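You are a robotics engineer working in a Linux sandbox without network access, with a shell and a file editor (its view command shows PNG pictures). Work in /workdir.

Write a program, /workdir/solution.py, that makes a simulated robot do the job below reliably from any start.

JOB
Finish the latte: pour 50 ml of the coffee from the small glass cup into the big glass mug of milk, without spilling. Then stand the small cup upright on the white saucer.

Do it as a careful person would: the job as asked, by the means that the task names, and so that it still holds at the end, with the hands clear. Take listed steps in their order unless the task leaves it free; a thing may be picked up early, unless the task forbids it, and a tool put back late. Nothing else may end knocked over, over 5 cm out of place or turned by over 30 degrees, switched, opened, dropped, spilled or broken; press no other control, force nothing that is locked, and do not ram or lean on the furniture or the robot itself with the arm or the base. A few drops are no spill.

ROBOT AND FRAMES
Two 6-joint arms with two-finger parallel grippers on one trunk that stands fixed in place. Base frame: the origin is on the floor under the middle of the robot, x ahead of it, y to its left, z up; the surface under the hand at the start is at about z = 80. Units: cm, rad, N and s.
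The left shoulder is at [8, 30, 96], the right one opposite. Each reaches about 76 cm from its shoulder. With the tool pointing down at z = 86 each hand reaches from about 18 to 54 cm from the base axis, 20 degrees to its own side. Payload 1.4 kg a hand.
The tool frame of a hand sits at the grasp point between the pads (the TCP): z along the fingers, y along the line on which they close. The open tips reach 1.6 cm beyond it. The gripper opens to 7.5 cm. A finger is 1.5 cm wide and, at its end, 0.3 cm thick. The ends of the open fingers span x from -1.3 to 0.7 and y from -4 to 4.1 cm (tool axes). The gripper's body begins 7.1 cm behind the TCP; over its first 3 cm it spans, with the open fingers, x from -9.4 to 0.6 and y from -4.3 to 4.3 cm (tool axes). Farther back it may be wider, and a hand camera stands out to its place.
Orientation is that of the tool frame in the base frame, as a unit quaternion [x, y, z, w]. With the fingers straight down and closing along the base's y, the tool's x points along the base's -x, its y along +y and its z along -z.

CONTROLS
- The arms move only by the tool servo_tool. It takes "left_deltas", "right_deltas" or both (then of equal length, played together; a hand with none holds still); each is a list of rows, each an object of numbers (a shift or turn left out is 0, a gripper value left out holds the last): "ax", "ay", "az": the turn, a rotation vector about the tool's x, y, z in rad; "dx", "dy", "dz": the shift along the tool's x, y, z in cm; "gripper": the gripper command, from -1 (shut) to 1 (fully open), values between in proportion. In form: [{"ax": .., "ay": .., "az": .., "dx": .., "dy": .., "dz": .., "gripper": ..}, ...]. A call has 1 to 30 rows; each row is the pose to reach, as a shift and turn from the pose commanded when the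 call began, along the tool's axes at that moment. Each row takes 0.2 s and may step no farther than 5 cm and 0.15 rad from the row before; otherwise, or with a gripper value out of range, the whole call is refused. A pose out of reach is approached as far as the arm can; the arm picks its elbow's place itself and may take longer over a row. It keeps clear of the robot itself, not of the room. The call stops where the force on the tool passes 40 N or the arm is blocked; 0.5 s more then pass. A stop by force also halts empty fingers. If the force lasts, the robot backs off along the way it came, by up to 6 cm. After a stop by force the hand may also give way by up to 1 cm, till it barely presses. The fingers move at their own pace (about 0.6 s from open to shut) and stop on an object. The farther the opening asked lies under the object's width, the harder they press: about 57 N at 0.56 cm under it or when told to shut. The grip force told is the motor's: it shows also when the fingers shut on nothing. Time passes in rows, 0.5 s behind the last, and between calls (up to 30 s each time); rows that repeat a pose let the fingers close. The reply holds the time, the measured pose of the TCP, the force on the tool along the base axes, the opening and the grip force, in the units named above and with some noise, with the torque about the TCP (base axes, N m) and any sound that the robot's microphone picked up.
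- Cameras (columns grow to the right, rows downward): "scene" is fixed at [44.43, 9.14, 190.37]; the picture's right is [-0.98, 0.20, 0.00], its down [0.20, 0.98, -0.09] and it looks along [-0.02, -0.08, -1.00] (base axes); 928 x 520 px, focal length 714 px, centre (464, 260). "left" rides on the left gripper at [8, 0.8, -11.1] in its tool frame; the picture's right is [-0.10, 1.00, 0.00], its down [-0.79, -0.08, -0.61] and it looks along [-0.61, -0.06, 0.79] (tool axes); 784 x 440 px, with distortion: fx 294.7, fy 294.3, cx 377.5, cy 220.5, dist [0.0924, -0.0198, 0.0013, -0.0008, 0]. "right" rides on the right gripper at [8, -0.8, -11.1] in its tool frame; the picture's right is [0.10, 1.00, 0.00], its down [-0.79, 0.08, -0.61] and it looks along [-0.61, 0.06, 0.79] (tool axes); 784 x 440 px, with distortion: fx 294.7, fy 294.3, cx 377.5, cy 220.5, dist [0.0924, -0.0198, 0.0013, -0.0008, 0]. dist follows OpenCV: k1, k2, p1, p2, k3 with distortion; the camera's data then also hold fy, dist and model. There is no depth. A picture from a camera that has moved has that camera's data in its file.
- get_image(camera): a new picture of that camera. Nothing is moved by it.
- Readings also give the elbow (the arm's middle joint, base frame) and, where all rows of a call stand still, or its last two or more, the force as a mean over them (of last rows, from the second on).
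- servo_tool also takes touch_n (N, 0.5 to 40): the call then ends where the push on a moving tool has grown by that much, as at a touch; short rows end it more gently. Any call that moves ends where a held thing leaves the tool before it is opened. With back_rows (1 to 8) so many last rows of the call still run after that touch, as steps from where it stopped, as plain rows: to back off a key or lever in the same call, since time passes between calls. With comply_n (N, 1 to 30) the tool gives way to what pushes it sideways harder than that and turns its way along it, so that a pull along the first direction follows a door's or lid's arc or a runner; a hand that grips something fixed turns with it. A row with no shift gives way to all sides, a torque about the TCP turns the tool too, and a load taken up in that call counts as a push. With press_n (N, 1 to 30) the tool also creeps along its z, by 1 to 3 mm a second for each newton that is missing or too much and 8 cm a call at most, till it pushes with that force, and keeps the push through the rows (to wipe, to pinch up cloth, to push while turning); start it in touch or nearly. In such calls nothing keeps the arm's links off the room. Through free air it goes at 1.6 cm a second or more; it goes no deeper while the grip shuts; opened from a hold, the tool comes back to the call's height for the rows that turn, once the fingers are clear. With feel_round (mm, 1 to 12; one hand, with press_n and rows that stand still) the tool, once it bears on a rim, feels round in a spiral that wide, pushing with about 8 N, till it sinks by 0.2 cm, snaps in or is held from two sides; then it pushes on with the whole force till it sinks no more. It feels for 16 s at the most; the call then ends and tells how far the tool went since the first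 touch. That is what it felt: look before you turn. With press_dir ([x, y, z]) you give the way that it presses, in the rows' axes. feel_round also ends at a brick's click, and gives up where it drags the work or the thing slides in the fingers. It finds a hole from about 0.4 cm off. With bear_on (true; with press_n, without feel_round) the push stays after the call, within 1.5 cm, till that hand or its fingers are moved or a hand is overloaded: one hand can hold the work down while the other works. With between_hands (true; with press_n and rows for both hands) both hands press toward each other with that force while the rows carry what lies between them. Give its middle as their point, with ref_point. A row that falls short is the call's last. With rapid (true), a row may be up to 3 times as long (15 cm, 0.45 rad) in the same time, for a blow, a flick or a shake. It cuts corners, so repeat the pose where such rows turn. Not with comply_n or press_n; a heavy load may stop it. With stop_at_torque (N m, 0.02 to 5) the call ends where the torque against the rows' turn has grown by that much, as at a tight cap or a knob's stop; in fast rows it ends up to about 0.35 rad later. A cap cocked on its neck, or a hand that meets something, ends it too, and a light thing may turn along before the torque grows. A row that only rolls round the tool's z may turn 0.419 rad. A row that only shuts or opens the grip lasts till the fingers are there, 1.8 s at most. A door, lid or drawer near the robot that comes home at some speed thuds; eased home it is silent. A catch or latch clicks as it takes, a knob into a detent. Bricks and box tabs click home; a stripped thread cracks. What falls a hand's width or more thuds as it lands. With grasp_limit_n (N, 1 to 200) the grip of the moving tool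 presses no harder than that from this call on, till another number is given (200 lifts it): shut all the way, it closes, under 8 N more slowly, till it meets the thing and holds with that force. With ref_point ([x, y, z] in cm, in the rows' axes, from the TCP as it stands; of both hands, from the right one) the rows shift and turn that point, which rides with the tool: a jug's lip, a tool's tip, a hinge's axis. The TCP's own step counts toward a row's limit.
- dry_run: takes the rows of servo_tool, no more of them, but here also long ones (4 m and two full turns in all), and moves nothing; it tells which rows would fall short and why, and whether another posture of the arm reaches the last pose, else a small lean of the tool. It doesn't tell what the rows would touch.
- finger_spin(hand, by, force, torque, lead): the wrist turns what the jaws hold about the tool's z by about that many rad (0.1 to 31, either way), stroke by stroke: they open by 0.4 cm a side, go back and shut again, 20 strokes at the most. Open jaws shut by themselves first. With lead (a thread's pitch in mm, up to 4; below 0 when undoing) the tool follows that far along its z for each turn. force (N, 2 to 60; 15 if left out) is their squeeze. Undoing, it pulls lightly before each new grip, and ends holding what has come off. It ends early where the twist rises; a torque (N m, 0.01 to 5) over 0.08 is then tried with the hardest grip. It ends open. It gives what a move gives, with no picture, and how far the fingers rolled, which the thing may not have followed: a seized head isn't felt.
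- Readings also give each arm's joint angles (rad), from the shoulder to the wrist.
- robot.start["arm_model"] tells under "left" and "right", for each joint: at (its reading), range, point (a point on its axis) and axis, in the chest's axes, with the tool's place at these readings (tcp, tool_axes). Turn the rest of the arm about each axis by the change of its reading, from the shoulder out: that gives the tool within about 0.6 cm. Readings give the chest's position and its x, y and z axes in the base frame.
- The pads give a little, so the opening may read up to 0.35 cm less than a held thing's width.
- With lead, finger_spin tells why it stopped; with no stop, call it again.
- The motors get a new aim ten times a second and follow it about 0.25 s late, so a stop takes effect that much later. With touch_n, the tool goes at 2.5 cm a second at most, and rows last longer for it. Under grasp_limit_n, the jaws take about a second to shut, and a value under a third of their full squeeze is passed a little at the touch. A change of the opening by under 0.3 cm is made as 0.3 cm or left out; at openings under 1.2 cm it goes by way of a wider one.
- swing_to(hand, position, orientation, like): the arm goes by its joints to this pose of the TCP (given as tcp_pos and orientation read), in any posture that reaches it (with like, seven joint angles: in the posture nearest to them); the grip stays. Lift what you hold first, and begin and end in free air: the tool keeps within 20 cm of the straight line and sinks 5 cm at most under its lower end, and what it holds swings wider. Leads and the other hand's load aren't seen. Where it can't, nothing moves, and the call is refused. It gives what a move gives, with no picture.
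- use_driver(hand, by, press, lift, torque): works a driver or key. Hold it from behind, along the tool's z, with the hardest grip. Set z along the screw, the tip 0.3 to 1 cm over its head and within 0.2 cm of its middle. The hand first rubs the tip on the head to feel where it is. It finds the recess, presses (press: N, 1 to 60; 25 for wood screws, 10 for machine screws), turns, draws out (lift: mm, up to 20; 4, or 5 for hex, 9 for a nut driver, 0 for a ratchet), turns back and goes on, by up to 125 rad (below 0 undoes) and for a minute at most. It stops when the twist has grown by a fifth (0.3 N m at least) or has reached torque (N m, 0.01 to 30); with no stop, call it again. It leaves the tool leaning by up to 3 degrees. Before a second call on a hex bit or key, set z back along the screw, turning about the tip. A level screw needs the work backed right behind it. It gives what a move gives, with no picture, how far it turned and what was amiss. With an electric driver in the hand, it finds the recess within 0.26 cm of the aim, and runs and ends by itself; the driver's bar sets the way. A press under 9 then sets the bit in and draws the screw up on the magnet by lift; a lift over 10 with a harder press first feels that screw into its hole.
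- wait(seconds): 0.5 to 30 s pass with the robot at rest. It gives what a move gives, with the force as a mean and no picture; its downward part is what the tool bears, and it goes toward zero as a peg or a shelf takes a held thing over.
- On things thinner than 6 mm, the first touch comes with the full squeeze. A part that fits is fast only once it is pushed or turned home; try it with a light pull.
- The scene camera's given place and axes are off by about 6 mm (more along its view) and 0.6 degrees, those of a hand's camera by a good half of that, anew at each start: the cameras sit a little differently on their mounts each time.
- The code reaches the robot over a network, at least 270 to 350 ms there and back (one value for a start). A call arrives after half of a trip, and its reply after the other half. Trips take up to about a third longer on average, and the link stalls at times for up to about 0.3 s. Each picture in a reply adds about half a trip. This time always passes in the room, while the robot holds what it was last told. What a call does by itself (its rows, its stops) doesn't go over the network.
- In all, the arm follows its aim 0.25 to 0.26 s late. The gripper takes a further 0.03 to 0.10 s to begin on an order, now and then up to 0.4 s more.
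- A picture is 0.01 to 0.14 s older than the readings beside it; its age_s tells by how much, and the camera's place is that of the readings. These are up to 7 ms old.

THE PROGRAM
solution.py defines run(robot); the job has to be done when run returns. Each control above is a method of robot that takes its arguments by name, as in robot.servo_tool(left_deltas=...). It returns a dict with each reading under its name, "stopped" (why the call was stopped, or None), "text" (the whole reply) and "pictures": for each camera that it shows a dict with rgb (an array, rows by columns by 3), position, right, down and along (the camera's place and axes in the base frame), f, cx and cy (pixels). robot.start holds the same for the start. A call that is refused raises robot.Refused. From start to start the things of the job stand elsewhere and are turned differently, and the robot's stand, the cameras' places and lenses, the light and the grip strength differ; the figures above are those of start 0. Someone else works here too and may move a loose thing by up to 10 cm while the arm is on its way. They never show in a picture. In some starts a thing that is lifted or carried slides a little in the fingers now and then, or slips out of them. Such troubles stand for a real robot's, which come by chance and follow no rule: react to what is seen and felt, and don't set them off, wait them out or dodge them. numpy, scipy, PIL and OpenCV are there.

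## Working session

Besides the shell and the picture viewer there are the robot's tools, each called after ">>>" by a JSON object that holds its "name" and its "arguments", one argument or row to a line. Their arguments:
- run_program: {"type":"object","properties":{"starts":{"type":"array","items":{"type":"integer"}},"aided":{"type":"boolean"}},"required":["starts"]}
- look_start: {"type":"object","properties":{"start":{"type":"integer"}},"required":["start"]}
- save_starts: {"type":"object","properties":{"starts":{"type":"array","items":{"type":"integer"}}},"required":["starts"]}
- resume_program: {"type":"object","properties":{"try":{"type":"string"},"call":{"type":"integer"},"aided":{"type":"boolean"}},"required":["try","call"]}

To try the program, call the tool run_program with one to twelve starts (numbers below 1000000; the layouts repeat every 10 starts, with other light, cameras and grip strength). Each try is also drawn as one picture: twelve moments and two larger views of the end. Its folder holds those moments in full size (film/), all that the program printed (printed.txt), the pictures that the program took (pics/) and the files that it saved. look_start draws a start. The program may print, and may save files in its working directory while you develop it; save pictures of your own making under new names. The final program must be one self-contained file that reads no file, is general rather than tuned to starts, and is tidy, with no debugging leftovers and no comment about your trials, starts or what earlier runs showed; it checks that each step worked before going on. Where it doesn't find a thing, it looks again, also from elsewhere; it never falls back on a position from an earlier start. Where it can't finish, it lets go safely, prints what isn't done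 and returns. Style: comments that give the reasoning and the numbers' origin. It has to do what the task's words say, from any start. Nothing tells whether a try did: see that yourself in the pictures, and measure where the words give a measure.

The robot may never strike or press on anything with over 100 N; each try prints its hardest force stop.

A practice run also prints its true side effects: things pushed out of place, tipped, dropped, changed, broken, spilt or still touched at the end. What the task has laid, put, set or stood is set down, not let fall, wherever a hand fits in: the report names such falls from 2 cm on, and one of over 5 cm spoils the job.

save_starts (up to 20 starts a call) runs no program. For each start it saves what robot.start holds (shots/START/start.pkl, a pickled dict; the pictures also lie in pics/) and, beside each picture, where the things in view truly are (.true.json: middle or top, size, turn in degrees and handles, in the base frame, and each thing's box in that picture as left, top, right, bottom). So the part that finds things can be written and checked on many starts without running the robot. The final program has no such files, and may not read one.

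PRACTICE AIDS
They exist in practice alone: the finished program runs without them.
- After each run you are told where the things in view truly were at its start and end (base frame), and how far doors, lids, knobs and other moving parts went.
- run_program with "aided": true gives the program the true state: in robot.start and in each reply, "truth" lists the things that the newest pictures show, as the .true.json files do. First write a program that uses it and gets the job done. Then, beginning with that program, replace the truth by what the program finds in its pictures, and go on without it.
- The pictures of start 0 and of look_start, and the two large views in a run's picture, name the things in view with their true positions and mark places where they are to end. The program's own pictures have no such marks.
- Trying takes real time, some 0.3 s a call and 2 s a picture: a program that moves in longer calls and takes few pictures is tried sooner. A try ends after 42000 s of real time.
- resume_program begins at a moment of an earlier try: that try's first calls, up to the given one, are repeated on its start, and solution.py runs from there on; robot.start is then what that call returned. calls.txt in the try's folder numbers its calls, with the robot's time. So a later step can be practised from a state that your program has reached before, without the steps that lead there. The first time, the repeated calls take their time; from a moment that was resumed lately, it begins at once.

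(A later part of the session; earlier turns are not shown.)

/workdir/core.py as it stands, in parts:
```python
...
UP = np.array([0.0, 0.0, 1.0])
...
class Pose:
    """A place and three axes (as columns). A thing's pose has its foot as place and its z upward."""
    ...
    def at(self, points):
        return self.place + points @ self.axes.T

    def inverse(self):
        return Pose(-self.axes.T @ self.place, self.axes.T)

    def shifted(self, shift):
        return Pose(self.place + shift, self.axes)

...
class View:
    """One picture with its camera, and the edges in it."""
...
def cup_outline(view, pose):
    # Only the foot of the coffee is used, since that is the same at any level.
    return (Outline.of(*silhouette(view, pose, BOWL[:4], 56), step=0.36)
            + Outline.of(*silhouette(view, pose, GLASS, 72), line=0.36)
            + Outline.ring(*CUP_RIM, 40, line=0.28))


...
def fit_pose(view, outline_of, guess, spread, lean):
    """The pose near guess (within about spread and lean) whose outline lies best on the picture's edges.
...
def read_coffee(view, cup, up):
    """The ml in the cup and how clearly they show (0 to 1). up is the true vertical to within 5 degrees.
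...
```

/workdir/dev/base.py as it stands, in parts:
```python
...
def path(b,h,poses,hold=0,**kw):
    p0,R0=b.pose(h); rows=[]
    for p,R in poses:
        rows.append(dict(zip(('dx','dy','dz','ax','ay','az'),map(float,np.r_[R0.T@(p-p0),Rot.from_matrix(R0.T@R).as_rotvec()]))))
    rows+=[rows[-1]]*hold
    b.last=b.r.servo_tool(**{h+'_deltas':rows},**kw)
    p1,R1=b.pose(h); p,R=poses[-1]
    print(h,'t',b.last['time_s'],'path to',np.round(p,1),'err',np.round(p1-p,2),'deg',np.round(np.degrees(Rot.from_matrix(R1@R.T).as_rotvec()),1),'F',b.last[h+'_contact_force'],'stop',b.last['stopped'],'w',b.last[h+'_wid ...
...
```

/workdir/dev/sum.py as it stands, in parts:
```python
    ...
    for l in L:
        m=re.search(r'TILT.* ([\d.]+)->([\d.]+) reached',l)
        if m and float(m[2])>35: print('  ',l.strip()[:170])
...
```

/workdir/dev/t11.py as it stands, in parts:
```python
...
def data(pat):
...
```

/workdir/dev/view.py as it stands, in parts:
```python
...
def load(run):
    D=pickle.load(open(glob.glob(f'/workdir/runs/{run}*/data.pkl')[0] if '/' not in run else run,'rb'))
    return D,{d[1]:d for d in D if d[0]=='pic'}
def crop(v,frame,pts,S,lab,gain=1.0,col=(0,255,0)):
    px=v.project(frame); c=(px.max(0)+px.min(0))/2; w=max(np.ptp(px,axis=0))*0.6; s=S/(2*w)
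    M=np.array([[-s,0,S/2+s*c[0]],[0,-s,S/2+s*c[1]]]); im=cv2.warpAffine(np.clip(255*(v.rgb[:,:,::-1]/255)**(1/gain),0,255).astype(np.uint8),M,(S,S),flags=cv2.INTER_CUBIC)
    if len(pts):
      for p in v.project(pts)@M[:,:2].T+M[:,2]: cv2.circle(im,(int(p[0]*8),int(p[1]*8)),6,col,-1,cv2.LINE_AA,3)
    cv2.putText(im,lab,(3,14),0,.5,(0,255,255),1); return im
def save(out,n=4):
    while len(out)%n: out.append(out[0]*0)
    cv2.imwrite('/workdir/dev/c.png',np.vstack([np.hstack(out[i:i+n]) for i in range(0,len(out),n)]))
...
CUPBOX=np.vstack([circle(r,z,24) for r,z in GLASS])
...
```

View /workdir/runs/022_start100/film.png

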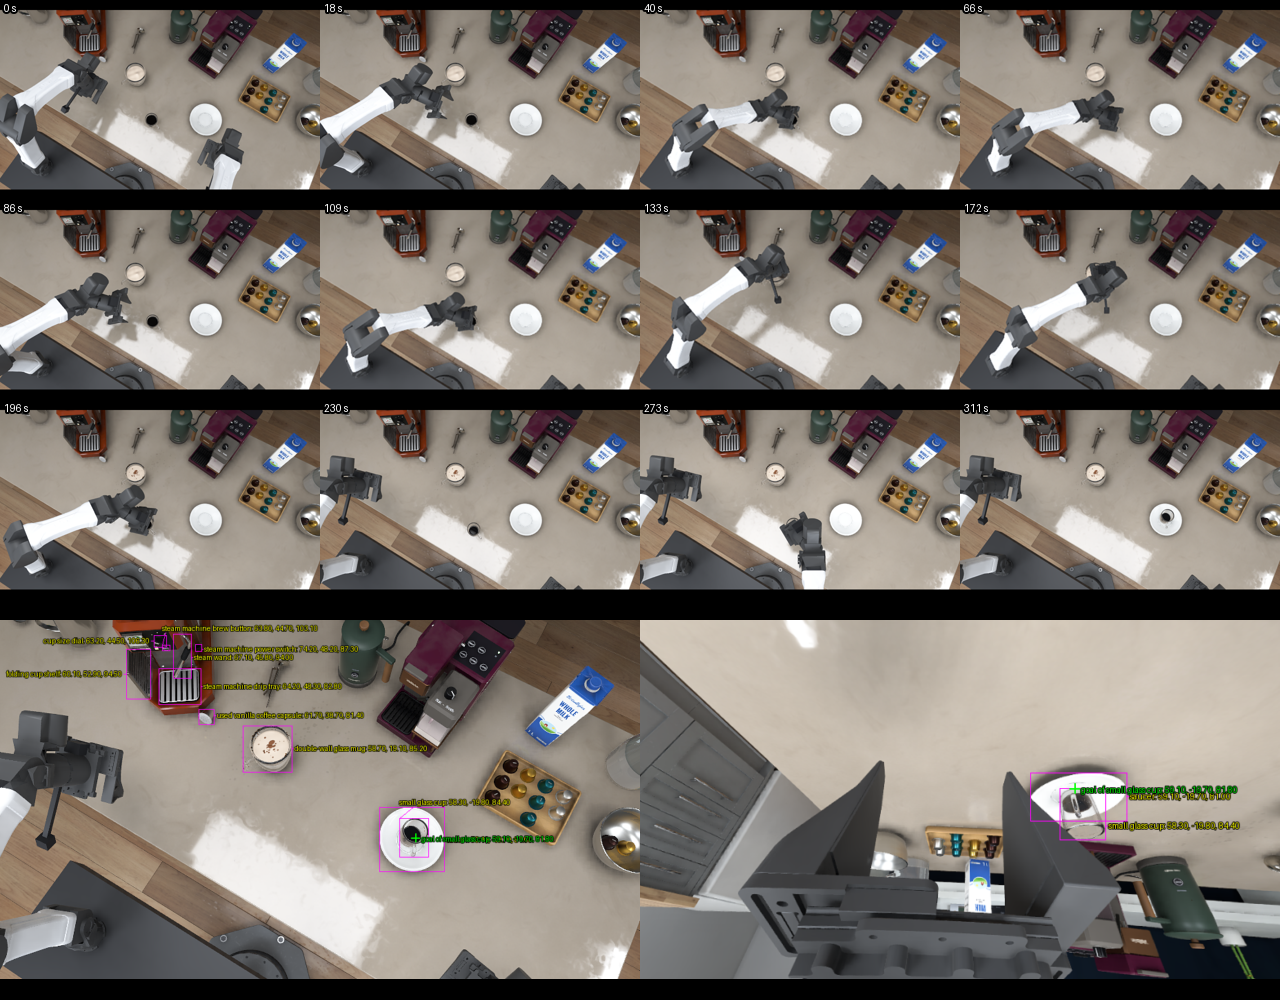

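```bash
cd /workdir && grep -v '^ *[0-9.]* FIT.*approach' runs/022_start100/log.txt | cut -c1-190 | sed -n 1,150p | grep -v "tilt<" ; cat dev/view.py
```

```text
   1.9 # 1 left 6 move<rise<park [39.5, 30.05, 97.94] w 7.49 0.1 F [-3.9, -0.1, -3.9] 
   4.0 # 2 left 6 move<park<survey [32.16, 39.11, 99.66] w 7.49 0.0 F [4.2, 0.4, 2.6] 
   6.2 # 3 right 7 move<rise<park [39.8, -29.99, 98.04] w 7.49 0.0 F [-0.4, 0.6, -0.9] 
   8.2 # 4 right 6 move<park<survey [32.11, -38.96, 99.61] w 7.49 0.0 F [4.5, -1.5, 2.5] 
   8.2 SURVEY [[45.1, 2.1, 80.0], [59.8, 18.9, 80.0], [58.6, -18.6, 80.0], -108.0]
   8.2 CHOOSE_GRASP ('left', -81, 'handle rel', -27)
  17.9 # 6 left 27 move<approach<pick_up [43.36, 10.4, 98.61] w 7.49 0.1 F [-4.9, 0.9, -1.2] 
  23.9 # 8 left 9 move<approach<pick_up [44.12, 10.09, 89.8] w 7.49 0.1 F [0.7, 0.9, 2.7] 
  25.2 # 9 left 2 move<approach<pick_up [43.79, 10.17, 89.25] w 7.49 0.0 F [0.5, 0.8, 1.6] 
  28.2 # 11 left 6 move<approach<pick_up [44.68, 5.15, 85.8] w 7.49 0.0 F [-1.3, 2.4, 0.9] 
  29.5 # 12 left 2 move<approach<pick_up [45.26, 5.07, 86.0] w 7.49 0.0 F [-5.3, 1.6, 0.1] 
  32.5 # 14 left 6 move<approach<pick_up [46.15, 0.9, 82.28] w 7.49 0.0 F [-1.4, 0.9, 0.4] 
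  34.8 # 16 left 2 move<approach<pick_up [46.58, 0.44, 82.37] w 7.49 0.1 F [-1.2, 1.5, 1.8] 
  38.5 # 18 left 1 grip<pick_up<pour<_p [46.58, 0.42, 82.37] w 5.14 15.6 F [-2.4, 1.7, 1.1] 
  39.7 # 19 left 2 grip<pick_up<pour<_p [46.58, 0.41, 82.37] w 5.11 56.0 F [-3.6, 2.6, 1.1] 
  39.7 FIT 20 see_held_cup score 0.53 at [46.49, 0.72, 78.91] d [0.09, 0.1, 0.03] lean [0.2, 0.1, 0.0] []
  39.7 SEE_HELD_CUP ('tcp in cup', [0.06, 0.11, 3.49], 'rot', [0.9, -1.8, 0.2])
  39.7 LEVEL 20 76.7 0.97
  43.5 # 21 left 6 move<lift<pick_up [45.94, 0.75, 84.33] w 5.11 55.5 F [3.5, -1.0, -4.1] 
  43.5 FIT 22 see_held_cup score 0.54 at [45.71, 1.01, 80.75] d [0.07, -0.09, -0.12] lean [-0.2, -0.5, -0.0] []
  43.5 SEE_HELD_CUP ('tcp in cup', [0.02, 0.1, 3.53], 'rot', [0.7, -1.7, 0.2])
  48.2 # 23 left 14 move<lift<pick_up [45.8, 0.9, 98.2] w 5.18 57.2 F [0.1, -0.3, -3.5] 
  48.2 FIT 24 see_held_cup score 0.32 at [45.67, 1.55, 93.64] d [0.14, 0.33, -1.05] lean [0.4, 0.9, 0.1] []
  48.2 FIT 24 <genexpr> score 0.7 at [45.84, 0.72, 92.6] d [0.05, 1.48, -0.32] lean [13.3, -0.6, 0.4] []
  48.2 FIT 24 <genexpr> score 0.7 at [45.85, 0.65, 92.56] d [0.24, 0.35, -0.14] lean [2.2, 0.0, -0.0] []
  48.2 FIT 24 <genexpr> score 0.7 at [45.85, 0.67, 92.56] d [0.42, -0.73, -0.14] lean [-9.0, -1.7, 0.3] []
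  48.2 FIT 24 <genexpr> score 0.7 at [45.84, 0.68, 92.56] d [0.6, -1.78, -0.36] lean [-20.2, -3.6, 0.7] []
  48.2 FIT 24 <genexpr> score 0.48 at [45.54, 1.96, 92.6] d [0.45, -1.51, -0.75] lean [7.2, 0.4, -0.7] []
  48.2 SEE_HELD_CUP ('tcp in cup', [0.25, 0.08, 5.6], 'rot', [-2.2, 8.2, -0.1])
  54.7 # 25 left 10 move<carry<set_down [46.33, -0.01, 89.7] w 5.18 57.3 F [0.6, 0.1, 0.3] 
  55.9 # 26 left 2 move<carry<set_down [46.13, 0.08, 88.1] w 5.18 57.2 F [3.7, -1.6, 0.2] 
  55.9 FIT 27 see_held_cup score 0.7 at [45.97, 0.53, 82.53] d [-0.04, -0.1, 0.01] lean [0.1, 2.3, 0.1] []
  55.9 SEE_HELD_CUP ('tcp in cup', [0.11, -0.09, 5.59], 'rot', [0.1, 7.7, 0.0])
  58.1 # 28 left 2 move<set_down<lift [45.7, 0.31, 86.62] w 5.18 56.4 F [4.3, -1.8, -0.9] 
  59.4 # 29 left 2 move<set_down<lift [45.86, 0.24, 86.09] w 5.18 56.9 F [1.7, 0.2, -1.5] 
  60.6 # 30 left 2 move<set_down<lift [45.89, 0.19, 85.77] w 5.18 56.8 F [0.4, 0.7, 0.8] 
  61.8 # 31 left 2 move<set_down<lift [45.78, 0.29, 84.95] w 5.18 57.4 F [-1.6, 0.3, -0.3] 
  63.1 # 32 left 2 move<set_down<lift [45.82, 0.27, 84.61] w 5.18 57.3 F [-1.6, 1.5, 0.6] 
  64.3 # 33 left 2 move<set_down<lift [46.19, -0.04, 84.61] w 5.18 56.6 F [-1.5, 1.7, 3.4] 
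  65.6 # 34 left 2 move<set_down<lift [46.01, 0.12, 84.66] w 5.18 56.7 F [-0.7, -0.1, -2.5] 
  66.9 # 35 left 1 release<set_down<lift<pick_up [46.0, 0.08, 84.74] w 7.49 0.1 F [-1.3, 0.7, -0.7] 
  69.7 # 36 left 10 move<back_off<set_down [44.86, 6.56, 91.83] w 7.49 0.0 F [-3.6, -0.2, -2.4] 
  71.5 # 37 left 5 move<rise<back_off [44.75, 6.76, 98.24] w 7.49 0.1 F [3.0, -2.1, -1.9] 
  76.4 # 38 left 20 move<park<survey [32.17, 38.77, 99.39] w 7.49 0.1 F [-1.1, -1.3, -1.6] 
  76.4 SURVEY [[44.5, 1.5, 80.0], [59.8, 18.9, 80.0], [58.6, -18.6, 80.0], -99.0]
  76.4 CHOOSE_GRASP ('left', -72, 'handle rel', -27)
  86.0 # 40 left 24 move<approach<pick_up [41.95, 9.95, 98.42] w 7.49 0.2 F [-2.4, 1.1, -0.8] 
  91.9 # 42 left 9 move<approach<pick_up [42.42, 9.18, 89.8] w 7.49 0.2 F [0.3, 0.2, 2.5] 
  93.1 # 43 left 2 move<approach<pick_up [41.87, 9.25, 89.13] w 7.49 0.1 F [3.6, -0.1, 0.0] 
  96.1 # 45 left 6 move<approach<pick_up [43.98, 4.63, 85.76] w 7.49 0.1 F [0.5, 0.7, 1.1] 
  97.3 # 46 left 2 move<approach<pick_up [44.23, 4.57, 85.77] w 7.49 0.1 F [-0.5, 1.1, 0.1] 
 100.4 # 48 left 6 move<approach<pick_up [45.77, 0.53, 82.35] w 7.49 0.0 F [-3.6, 2.8, 1.5] 
 103.9 # 50 left 1 grip<pick_up<pour<_p [46.16, 0.29, 82.49] w 5.28 10.6 F [-2.2, 2.2, 1.1] 
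 105.7 # 51 left 2 grip<pick_up<pour<_p [46.16, 0.29, 82.49] w 5.21 55.4 F [-0.4, 0.9, 1.5] 
 105.7 FIT 52 see_held_cup score 0.61 at [46.13, 0.64, 79.07] d [-0.36, 0.43, -0.07] lean [0.1, 0.1, 0.0] []
 105.7 SEE_HELD_CUP ('tcp in cup', [0.31, -0.07, 3.42], 'rot', [0.1, 1.0, -0.1])
 105.7 LEVEL 52 69.5 0.97
 109.2 # 53 left 6 move<lift<pick_up [45.28, 0.79, 84.43] w 5.14 51.8 F [-0.6, 0.0, -2.6] 
 109.2 FIT 54 see_held_cup score 0.63 at [45.04, 1.32, 80.99] d [-0.04, 0.09, -0.04] lean [0.2, -0.1, -0.0] []
 109.2 SEE_HELD_CUP ('tcp in cup', [0.34, -0.06, 3.44], 'rot', [0.0, 0.9, -0.1])
 113.8 # 55 left 14 move<lift<pick_up [45.03, 0.99, 98.19] w 5.14 50.9 F [0.7, 0.3, -3.6] 
 113.8 FIT 56 see_held_cup score 0.58 at [44.79, 1.6, 94.8] d [-0.02, 0.12, 0.02] lean [-0.2, -0.1, 0.0] []
 113.8 SEE_HELD_CUP ('tcp in cup', [0.39, -0.07, 3.43], 'rot', [0.0, 1.0, -0.1])
 113.8 SURVEY [None, [60.1, 19.2, 80.0], [58.6, -18.6, 80.0], None]
 124.3 # 58 left 30 move<pour_stages<pour [59.99, 10.17, 98.26] w 5.08 47.7 F [-5.7, 4.2, -3.5] 
 125.5 # 59 left 2 move<pour_stages<pour [60.12, 10.93, 96.99] w 5.08 46.3 F [-10.5, 8.1, -4.8] 
 125.5 FIT 60 see_held_cup score 0.65 at [59.82, 10.84, 93.65] d [0.05, 0.06, 0.09] lean [2.4, -2.3, 0.0] []
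 125.5 SEE_HELD_CUP ('tcp in cup', [0.5, -0.05, 3.32], 'rot', [-0.7, 4.2, -0.1])
 125.5 LEVEL 60 73.6 0.87
 129.9 TILT heading 33 skew 45 0.0->26.0 reached 25.1 lip-mug [-0.06, 0.12, 8.3]
 129.9 FIT 62 see_held_cup score 0.53 at [59.99, 12.46, 91.57] d [0.06, 0.02, 0.02] lean [-0.1, 0.5, -0.2] []
 129.9 SEE_HELD_CUP ('tcp in cup', [0.47, -0.03, 3.31], 'rot', [-0.8, 4.0, -0.1])
 129.9 FIT 62 aim score 0.65 at [60.47, 18.73, 89.42] d [-0.79, 0.84, 0.45] lean [0.9, 4.2, 0.0] []
 133.3 # 63 left 3 move<aim<pour_stages [60.06, 14.45, 96.26] w 5.08 47.1 F [8.7, -2.3, -1.2] 
 133.3 FIT 64 see_held_cup score 0.5 at [59.45, 12.96, 93.36] d [0.1, 0.13, -0.07] lean [0.2, 0.0, -0.0] []
 133.3 SEE_HELD_CUP ('tcp in cup', [0.41, -0.05, 3.31], 'rot', [-0.9, 4.1, -0.1])
 133.3 FIT 64 aim score 0.65 at [60.31, 18.68, 89.49] d [-0.16, -0.05, 0.07] lean [1.2, 4.2, 0.0] []
 133.3 LEVEL 64 72.3 1.06
 139.0 TILT heading 33 skew 45 26.0->62.5 reached 62.1 lip-mug [0.33, 1.28, 5.59]
 142.0 TILT heading 33 skew 45 62.5->26.0 reached 27.5 lip-mug [-0.06, 0.09, 9.1]
 142.0 FIT 67 see_held_cup score 0.51 at [59.06, 12.99, 93.14] d [0.08, 0.02, 0.02] lean [-0.1, 0.1, -0.0] []
 142.0 SEE_HELD_CUP ('tcp in cup', [0.38, -0.04, 3.29], 'rot', [-0.8, 4.0, -0.1])
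 142.0 LEVEL 67 41.2 1.04
 145.7 TILT heading 33 skew 45 26.0->13.0 reached 13.2 lip-mug [-0.51, -2.32, 10.48]
 145.7 FIT 69 see_held_cup score 0.54 at [58.85, 12.1, 93.26] d [-0.01, 0.04, 0.07] lean [0.4, -0.6, 0.1] []
 145.7 SEE_HELD_CUP ('tcp in cup', [0.39, -0.05, 3.26], 'rot', [-0.8, 4.3, -0.1])
 145.7 LEVEL 69 40.8 1.13
 148.8 TILT heading 33 skew 45 13.0->0.0 reached 0.4 lip-mug [-0.95, -4.41, 10.67]
 148.8 FIT 71 see_held_cup score 0.61 at [58.82, 11.53, 92.58] d [0.0, -0.04, 0.02] lean [0.3, -1.0, 0.0] []
 148.8 SEE_HELD_CUP ('tcp in cup', [0.42, -0.05, 3.25], 'rot', [-0.7, 4.7, -0.1])
 148.8 LEVEL 71 37.5 0.92
 153.1 TILT heading 33 skew 45 0.0->26.0 reached 24.9 lip-mug [-0.26, -1.82, 8.09]
 153.1 FIT 73 see_held_cup score 0.53 at [58.62, 11.28, 91.82] d [-0.03, -0.07, -0.02] lean [-0.9, 0.9, -0.3] []
 153.1 SEE_HELD_CUP ('tcp in cup', [0.41, -0.04, 3.27], 'rot', [-0.6, 4.2, -0.1])
 153.1 FIT 73 aim score 0.63 at [60.39, 18.55, 89.5] d [0.08, -0.13, 0.02] lean [1.5, 3.9, 0.0] []
 156.2 # 74 left 2 move<aim<pour_stages [59.37, 12.83, 95.59] w 5.08 46.7 F [-6.1, 2.1, -4.9] 
 156.2 FIT 75 see_held_cup score 0.51 at [58.69, 11.33, 92.77] d [-0.0, 0.05, 0.02] lean [-0.0, 0.6, -0.3] []
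 156.2 SEE_HELD_CUP ('tcp in cup', [0.4, -0.05, 3.26], 'rot', [-0.7, 4.0, -0.1])
 156.2 FIT 75 aim score 0.64 at [60.39, 18.61, 89.57] d [-0.01, 0.06, 0.07] lean [1.1, 3.9, 0.0] []
 156.2 LEVEL 75 41.1 1.06
 162.7 TILT heading 33 skew 45 26.0->71.5 reached 71.2 lip-mug [0.45, 1.19, 5.33]
 166.3 TILT heading 33 skew 45 71.5->26.0 reached 27.7 lip-mug [-0.38, -1.45, 8.67]
 166.3 FIT 78 see_held_cup score 0.5 at [58.79, 11.44, 92.66] d [0.08, 0.1, -0.13] lean [0.6, -0.2, 0.0] []
 166.3 SEE_HELD_CUP ('tcp in cup', [0.35, -0.07, 3.28], 'rot', [-0.9, 4.2, -0.1])
 166.3 LEVEL 78 23.3 1.13
 169.3 TILT heading 33 skew 45 26.0->13.0 reached 12.9 lip-mug [-0.79, -3.03, 10.24]
 169.3 FIT 80 see_held_cup score 0.54 at [58.67, 11.24, 93.06] d [-0.02, -0.06, 0.04] lean [0.2, -0.7, 0.1] []
 169.3 SEE_HELD_CUP ('tcp in cup', [0.38, -0.06, 3.27], 'rot', [-0.8, 4.5, -0.1])
 169.3 LEVEL 80 23.4 1.19
 172.5 TILT heading 33 skew 45 13.0->0.0 reached 0.2 lip-mug [-0.79, -4.48, 10.58]
 172.5 FIT 82 see_held_cup score 0.63 at [58.97, 11.37, 92.59] d [-0.03, -0.05, 0.03] lean [0.3, -1.0, 0.0] []
 172.5 SEE_HELD_CUP ('tcp in cup', [0.43, -0.05, 3.26], 'rot', [-0.7, 4.9, -0.1])
 172.5 LEVEL 82 23.0 1.12
 177.6 # 84 left 3 move<rise<carry_high [59.37, 11.55, 98.21] w 5.08 46.9 F [-7.6, 4.8, -4.1] 
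 184.4 # 85 left 30 move<carry<carry_high [34.51, 31.8, 98.11] w 5.08 47.0 F [2.8, -0.7, 0.9] 
 185.9 # 86 right 3 move<park<survey [28.21, -43.2, 99.56] w 7.49 0.1 F [2.1, -0.7, 2.2] 
 185.9 SURVEY [None, [59.8, 18.9, 80.0], [58.6, -18.6, 80.0], None]
 195.9 # 88 left 30 move<carry<carry_high [41.59, -0.02, 97.98] w 5.04 56.2 F [-8.3, 5.1, -3.7] 
 195.9 FIT 90 see_held_cup score 0.57 at [41.69, 0.62, 95.1] d [0.09, 0.15, 0.37] lean [-1.3, -0.6, -0.0] []
 195.9 SEE_HELD_CUP ('tcp in cup', [0.64, -0.13, 2.87], 'rot', [-1.2, 6.2, -0.1])
 202.5 # 91 left 13 move<carry<set_down [43.39, -2.36, 85.79] w 5.04 56.7 F [-2.8, 2.7, 1.2] 
 203.8 # 92 left 2 move<carry<set_down [42.93, -2.14, 84.97] w 5.04 56.5 F [2.4, 0.6, 2.0] 
 203.8 FIT 93 see_held_cup score 0.58 at [42.94, -1.47, 82.13] d [-0.06, 0.04, 0.04] lean [-1.9, 0.9, -0.0] []
 203.8 SEE_HELD_CUP ('tcp in cup', [0.77, -0.12, 2.81], 'rot', [-0.2, 8.1, -0.0])
 206.1 # 94 left 2 move<set_down<put_aside [42.96, -1.87, 83.97] w 5.04 56.2 F [-3.3, 1.9, -0.1] 
 207.3 # 95 left 2 move<set_down<put_aside [43.04, -1.97, 83.24] w 5.04 56.6 F [0.0, 0.5, -1.2] 
 208.6 # 96 left 2 move<set_down<put_aside [43.35, -2.24, 82.76] w 5.04 56.4 F [-3.1, 2.1, 0.9] 
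 209.8 # 97 left 2 move<set_down<put_aside [43.23, -2.16, 82.13] w 5.04 56.9 F [-1.2, 1.8, 0.6] 
 211.1 # 98 left 2 move<set_down<put_aside [43.41, -2.34, 82.1] w 5.04 56.7 F [-1.5, 1.7, 3.1] 
 212.3 # 99 left 2 move<set_down<put_aside [43.44, -2.44, 82.05] w 5.04 56.2 F [-2.4, 1.6, 4.6] 
 213.5 # 100 left 2 move<set_down<put_aside [43.24, -2.29, 82.12] w 5.04 56.1 F [-0.1, 0.4, -1.1] 
 214.7 # 101 left 1 release<set_down<put_aside<serve [42.98, -2.13, 81.99] w 7.49 0.1 F [0.0, 0.2, -1.0] 
 217.5 # 102 left 10 move<back_off<set_down [42.38, 4.88, 88.59] w 7.49 0.0 F [1.5, -2.0, -2.2] 
 219.8 # 103 left 7 move<rise<back_off [42.24, 5.11, 98.2] w 7.49 0.0 F [-6.1, 0.5, -3.6] 
 224.9 # 104 left 21 move<park<survey [32.31, 38.89, 99.45] w 7.49 0.1 F [-3.8, -3.8, -3.6] 
 226.4 # 105 right 3 move<park<survey [31.31, -38.88, 99.12] w 7.49 0.1 F [-2.0, -0.7, -0.4] 
 226.4 SURVEY [[41.8, -0.6, 80.0], [59.8, 18.9, 80.0], [58.6, -18.6, 80.0], -108.0]
 226.4 SURVEY [[41.8, -0.6, 80.0], [59.8, 18.9, 80.0], [58.6, -18.6, 80.0], -108.0]
 226.4 CHOOSE_GRASP ('right', 64, 'handle rel', -172)
 239.0 # 108 right 23 move<approach<pick_up [38.54, -8.25, 98.22] w 7.49 0.1 F [-4.3, -1.2, -2.4] 
"""view.py RUN level|cup|rim [pic numbers] -> dev/c.png"""
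import sys,pickle,glob; sys.path.insert(0,'/workdir')
from core import *
def load(run):
    D=pickle.load(open(glob.glob(f'/workdir/runs/{run}*/data.pkl')[0] if '/' not in run else run,'rb'))
    return D,{d[1]:d for d in D if d[0]=='pic'}
def crop(v,frame,pts,S,lab,gain=1.0,col=(0,255,0)):
    px=v.project(frame); c=(px.max(0)+px.min(0))/2; w=max(np.ptp(px,axis=0))*0.6; s=S/(2*w)
    M=np.array([[-s,0,S/2+s*c[0]],[0,-s,S/2+s*c[1]]]); im=cv2.warpAffine(np.clip(255*(v.rgb[:,:,::-1]/255)**(1/gain),0,255).astype(np.uint8),M,(S,S),flags=cv2.INTER_CUBIC)
    if len(pts):
      for p in v.project(pts)@M[:,:2].T+M[:,2]: cv2.circle(im,(int(p[0]*8),int(p[1]*8)),6,col,-1,cv2.LINE_AA,3)
    cv2.putText(im,lab,(3,14),0,.5,(0,255,255),1); return im
def save(out,n=4):
    while len(out)%n: out.append(out[0]*0)
    cv2.imwrite('/workdir/dev/c.png',np.vstack([np.hstack(out[i:i+n]) for i in range(0,len(out),n)]))
def level_of(vol):
    L=np.arange(1.0,7.6,0.02); return np.interp(vol,[volume_under(l) for l in L],L)
CUPBOX=np.vstack([circle(r,z,24) for r,z in GLASS])
if __name__=='__main__':
    out=[]; kind=sys.argv[2]; only=[int(a) for a in sys.argv[3:]]
    for run in sys.argv[1].split(','):
      D,P=load(run)
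      for d in D:
        if only and d[1] not in only: continue
        if d[0]=='level' and kind=='level':
            v=View(P[d[1]][3]); c=Pose(*d[2]); pts=[]
            if d[4] is not None: l=level_of(d[4]); pts=c.at(circle(bowl_radius(l),l,16))
            out.append(crop(v,c.at(CUPBOX),pts,320,f'{run} {d[1]} {d[4] or -1:.1f}',1.6))
        if d[0]=='fit' and kind=='cup' and d[2] in('approach','see_held_cup'):
            v=View(P[d[1]][3]); c=Pose(*d[4]); out.append(crop(v,c.at(CUPBOX),c.at(cup_outline(v,c).points),320,f'{run} {d[1]} {d[5]:.2f}'))
        if d[0]=='fit' and kind=='rim' and d[2] not in('approach','see_held_cup'):
            v=View(P[d[1]][3]); c=Pose(*d[4]); pts=c.at(d[8]) if len(d)>8 else c.at(circle(*(MUG_RIM if d[2]=='aim' else SAUCER_RIM),48))
            out.append(crop(v,np.vstack([pts,pts.mean(0)+1.4*(pts-pts.mean(0))]),pts,320,f'{run} {d[1]} {d[5]:.2f}'))
    save(out)
```

```bash
cd /workdir/dev && python3 view.py 022_start100 level
```

```text
(no output)
```

View /workdir/dev/c.png

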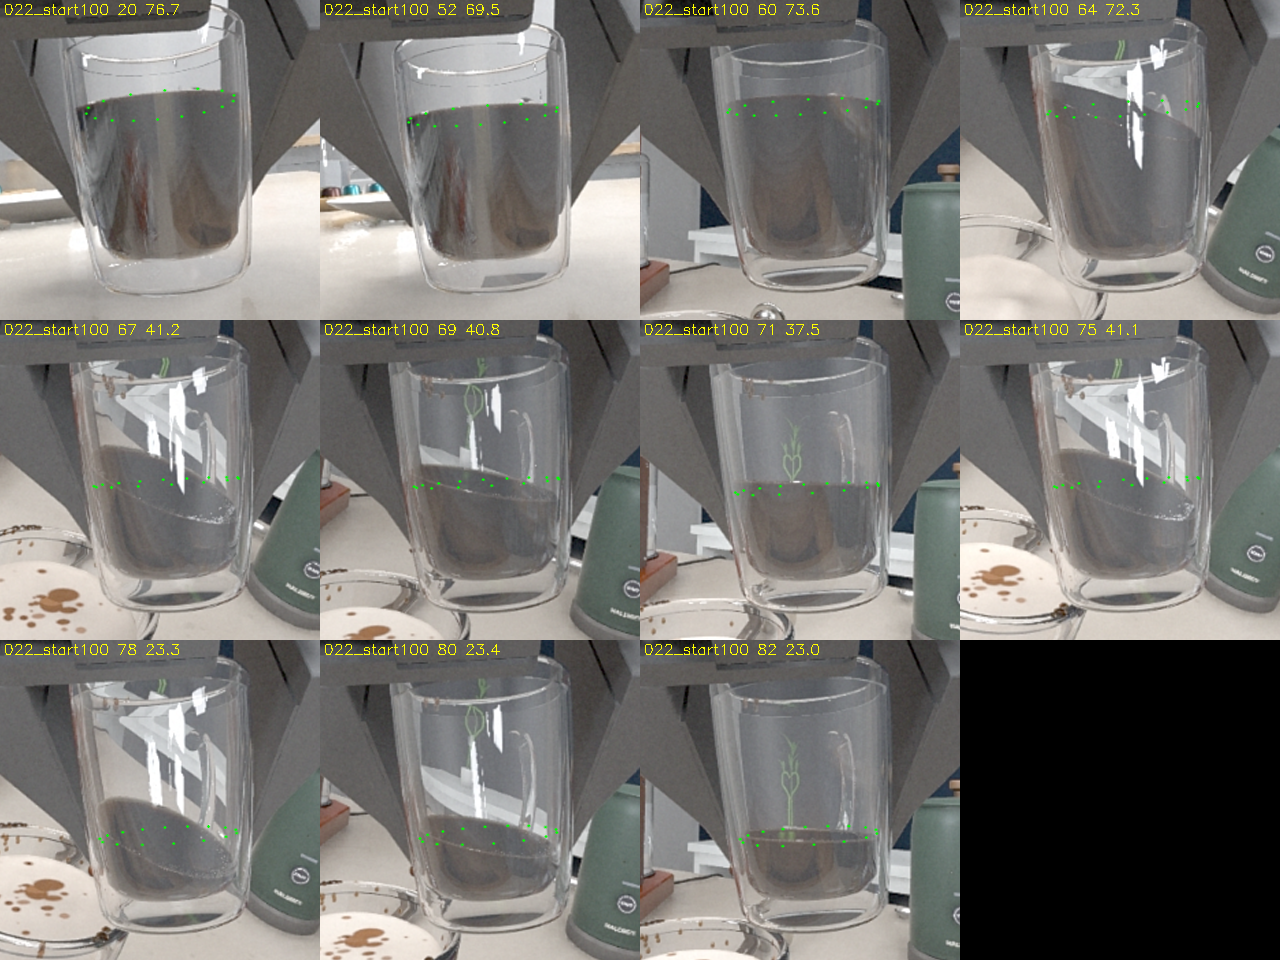

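```bash
cd /workdir/dev && cat > t22.py <<'EOF'
"""level readings from every cup picture before the first pour"""
import sys,glob; sys.path.insert(0,'/workdir/dev')
from view import *
from multiprocessing import Pool
def one(f):
    D,P=load(f); out=[]; L=open(f.replace('data.pkl','log.txt')).read().splitlines()
    import re
    # the first picture after coffee has run
    n=0; end=10**9
    for l in L:
        m=re.search(r'# (\d+) ',l)
        if m: n=int(m[1])
        m=re.search(r'TILT.* ([\d.]+)->([\d.]+) reached',l)
        if m and float(m[2])>35: end=n; break
    lev={d[1]:d[4] for d in D if d[0]=='level'}
    fits={}
    for d in D:
        if d[0]=='fit' and d[1]<end and d[2] in('approach','see_held_cup','<genexpr>'):
            if d[1] not in fits or d[5]>fits[d[1]][5]+0.05: fits[d[1]]=d
    for k,d in fits.items():
        v=View(P[k][3]); c=Pose(*d[4]); eye=c.inverse().at(v.eye)
        standing=c.place[2]<80.2+0.0 or d[2]=='approach'
        tilt=np.degrees(np.arccos(min(1,c.axes[2,2])))
        vol,cl=read_coffee(v,c,c.axes[:,2] if standing else UP)
        out.append((k,'A' if d[2]=='approach' else 'S' if standing else 'T' if tilt>15 else 'H',round(np.hypot(*eye[:2]),1),round(eye[2],1),round(d[5],2),round(vol,1),round(cl,2),k in lev))
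    return f.split('/')[-2],out
if __name__=='__main__':
    fs=[f for r in sys.argv[1].split(',') for f in sorted(glob.glob(f'/workdir/runs/{r}*/data.pkl'))]
    with Pool(4) as p: R=p.map(one,fs)
    pickle.dump(R,open('t22.pkl','wb'))
    for name,out in R:
        used=[o[5] for o in out if o[7]]
        print(name,'used %.1f'%np.median(used),'all %.1f'%np.median([o[5] for o in out if o[6]>0.5]),' '.join(f"{o[1]}{'*' if o[7] else ''}{o[5]}" for o in out))
EOF
nproc; time python3 t22.py 016,020,021,022
```

```text
2
016_start6 used 68.7 all 68.8 A75.9 A62.4 A68.8 A70.2 A69.5 H*68.7 H68.7 H67.6 H*65.4 T*70.8
016_start7 used 69.5 all 69.8 A76.3 A60.2 A69.5 S*69.5 H70.6 H70.2 H*68.7 T*71.2
016_start8 used 68.8 all 69.5 A70.2 A63.9 A69.9 A69.5 S*68.8 H69.9 H68.7 H*67.6 T*70.8
016_start9 used 70.6 all 69.9 A77.4 A62.0 A69.9 S*69.5 H69.9 H69.9 H*70.6 T*71.5
020_start12 used 70.8 all 70.7 A71.0 A79.0 A69.9 A69.1 A69.9 S*69.9 S79.7 A71.0 A71.0 A70.2 A70.6 A70.6 S*69.9 H71.0 H69.9 H*71.7 T70.8 T*72.7
020_start15 used 68.7 all 68.4 A71.4 A62.4 A68.4 H*67.6 H68.0 H67.6 H*68.7 T70.8 T*70.4
020_start18 used 69.5 all 69.1 A67.6 A69.1 A69.5 A69.1 S*69.5 H70.2 H68.7 H*67.6 T*70.4
020_start28 used 69.9 all 69.3 A68.7 A69.5 A69.1 S*69.9 H69.5 H68.4 H*69.1 T*70.4
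020_start38 used 69.5 all 69.5 A68.7 A68.0 A69.1 A69.9 S*69.5 H70.2 H69.5 H*69.5 T*70.4
020_start39 used 70.2 all 70.2 A79.0 A73.3 A69.5 S*69.1 H69.5 H69.5 H*70.2 T72.3 T*70.8
021_start12 used 69.9 all 69.9 A71.4 A70.6 A69.5 A69.9 S*69.9 H70.6 H69.1 H*70.2 T*68.2
021_start15 used 69.1 all 68.7 A71.4 A63.5 A68.7 H*68.0 H66.9 H67.2 H*69.1 T71.1 T*70.8
021_start28 used 69.7 all 69.7 A69.1 A70.2 A70.2 A69.5 S*69.9 H69.1 H69.9 H*68.7 T*69.7
021_start39 used 70.2 all 69.5 A79.0 A74.4 A69.5 A69.5 A69.5 S*69.1 H69.5 H69.1 H*70.2 T71.1 T*71.9
022_start100 used 73.2 all 74.8 A77.8 A75.5 A77.1 A77.1 S*76.3 H79.3 H74.8 H75.2 A74.8 A73.3 A71.0 S*69.5 H70.6 H70.2 H*73.6 T73.4 T*72.7
022_start101 used 69.1 all 69.9 A75.2 A60.5 A69.9 S*69.1 H70.2 H69.5 H*67.6 T71.2 T*71.9
022_start102 used 68.7 all 69.1 A71.4 A70.6 A69.1 A68.7 S*68.7 H70.2 H68.7 H*70.2 T*68.2
022_start103 used 70.6 all 70.6 A74.0 A68.7 A69.5 A69.5 S*70.6 H71.0 H71.0 H*71.4 T*68.9
022_start104 used 68.7 all 69.5 A72.5 A71.0 A69.9 A69.5 A69.5 H*68.7 H68.4 H68.7 H*67.2 T*71.9
022_start105 used 68.7 all 69.1 A72.9 A59.1 A69.1 A69.1 H*68.0 H68.0 H67.6 H*68.7 T71.1 T69.7 T*70.8
real	1m18.557s
user	2m32.288s
sys	0m0.912s
```

```bash
cd /workdir/dev && python3 view.py 022_start100 cup 10 13 15 17 20 22 44 47 49 52 54 56
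```

```text
(no output)
```

View /workdir/dev/c.png

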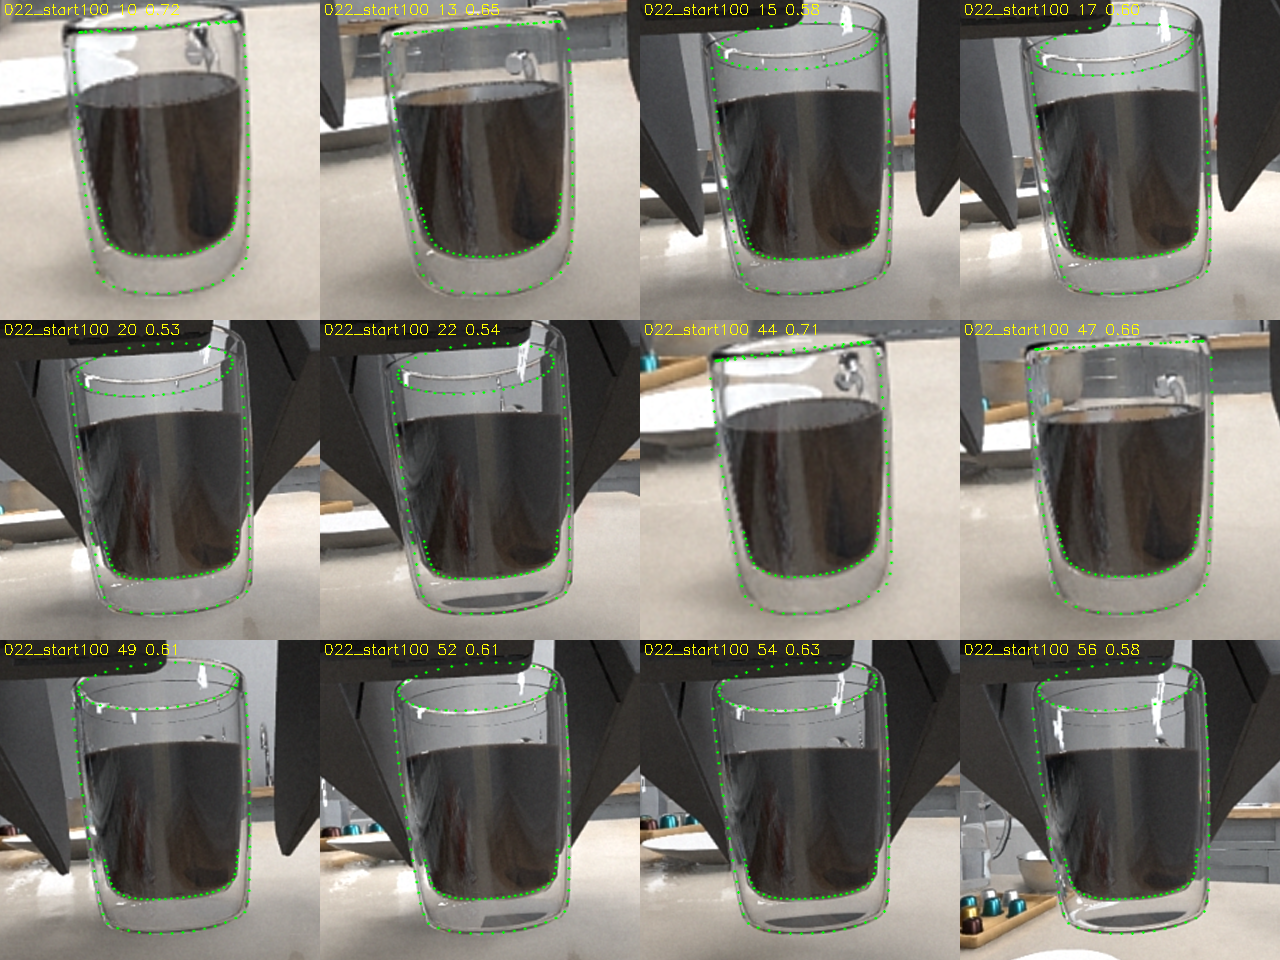

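```bash
cd /workdir/dev && cat > t23.py <<'EOF'
"""score of the cup's fit as a function of its distance"""
import sys,glob; sys.path.insert(0,'/workdir/dev')
from view import *
D,P=load(sys.argv[1]); only=[int(a) for a in sys.argv[2:]]
for d in D:
    if d[0]=='fit' and d[1] in only and d[2] in('approach','see_held_cup'):
        v=View(P[d[1]][3]); c=Pose(*d[4]); way=c.at(3*UP)-v.eye; way/=np.linalg.norm(way); res=[]
        for s in (-1.2,-0.8,-0.4,0,0.4,0.8):
            import core
            p,sc=fit_pose(v,cup_outline,c.shifted(s*way),0.1,0.02)
            res.append(f'{(p.place-c.place)@way:+.2f}:{sc:.3f}')
        print(d[1],d[2],round(d[5],3),' '.join(res))
EOF
python3 t23.py 022_start100 10 13 15 17 20 22 44 47 49 52 54 56 60 62 64
```

```text
10 approach 0.718 -1.09:0.652 -0.74:0.685 -0.37:0.706 -0.00:0.711 +0.39:0.685 +0.73:0.647
13 approach 0.65 -1.05:0.645 -0.75:0.652 -0.39:0.651 -0.06:0.639 +0.34:0.598 +0.71:0.485
15 approach 0.582 -1.08:0.631 -0.83:0.627 -0.28:0.568 +0.03:0.569 +0.28:0.547 +0.68:0.508
17 approach 0.597 -1.05:0.605 -0.75:0.587 -0.28:0.579 -0.01:0.589 +0.27:0.572 +0.65:0.527
20 see_held_cup 0.526 -1.02:0.578 -0.77:0.551 -0.31:0.530 -0.01:0.521 +0.28:0.526 +0.61:0.497
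22 see_held_cup 0.542 -1.13:0.598 -0.78:0.585 -0.31:0.542 +0.00:0.538 +0.28:0.520 +0.60:0.468
44 approach 0.712 -1.14:0.668 -0.71:0.678 -0.36:0.695 +0.00:0.709 +0.36:0.699 +0.73:0.659
47 approach 0.664 -0.92:0.548 -0.60:0.616 -0.27:0.651 +0.02:0.663 +0.34:0.632 +0.66:0.554
49 approach 0.614 -0.72:0.518 -0.47:0.584 -0.25:0.613 +0.02:0.610 +0.35:0.579 +0.78:0.526
52 see_held_cup 0.609 -0.73:0.538 -0.46:0.613 -0.26:0.634 -0.01:0.618 +0.39:0.574 +0.67:0.534
54 see_held_cup 0.629 -0.73:0.564 -0.51:0.634 -0.29:0.654 -0.04:0.635 +0.29:0.572 +0.71:0.544
56 see_held_cup 0.58 -0.78:0.477 -0.47:0.535 -0.25:0.570 +0.04:0.565 +0.44:0.524 +0.72:0.522
60 see_held_cup 0.652 -0.59:0.499 -0.38:0.584 -0.15:0.635 +0.04:0.645 +0.31:0.601 +0.72:0.503
62 see_held_cup 0.534 -0.79:0.460 -0.55:0.500 -0.20:0.524 +0.03:0.512 +0.36:0.472 +0.76:0.467
64 see_held_cup 0.5 -0.92:0.403 -0.50:0.443 -0.23:0.475 +0.02:0.489 +0.28:0.460 +0.67:0.450
```

```bash
cd /workdir/dev && cat > t24.py <<'EOF'
import sys,glob; sys.path.insert(0,'/workdir/dev')
from view import *
out=[]
for run,k in (('022_start100',54),('022_start102',24),('022_start103',48),('022_start104',50)):
    D,P=load(run); c=[d for d in D if d[0]=='fit' and d[1]>=k and d[2]=='see_held_cup'][0]
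    v=View(P[c[1]][3]); p=Pose(*c[4]); out.append(crop(v,p.at(CUPBOX),p.at(cup_outline(v,p).points)[::2],640,f'{run} {c[1]} {c[5]:.2f}',1.3))
save(out,2)
EOF
python3 t24.py
```

```text
(no output)
```

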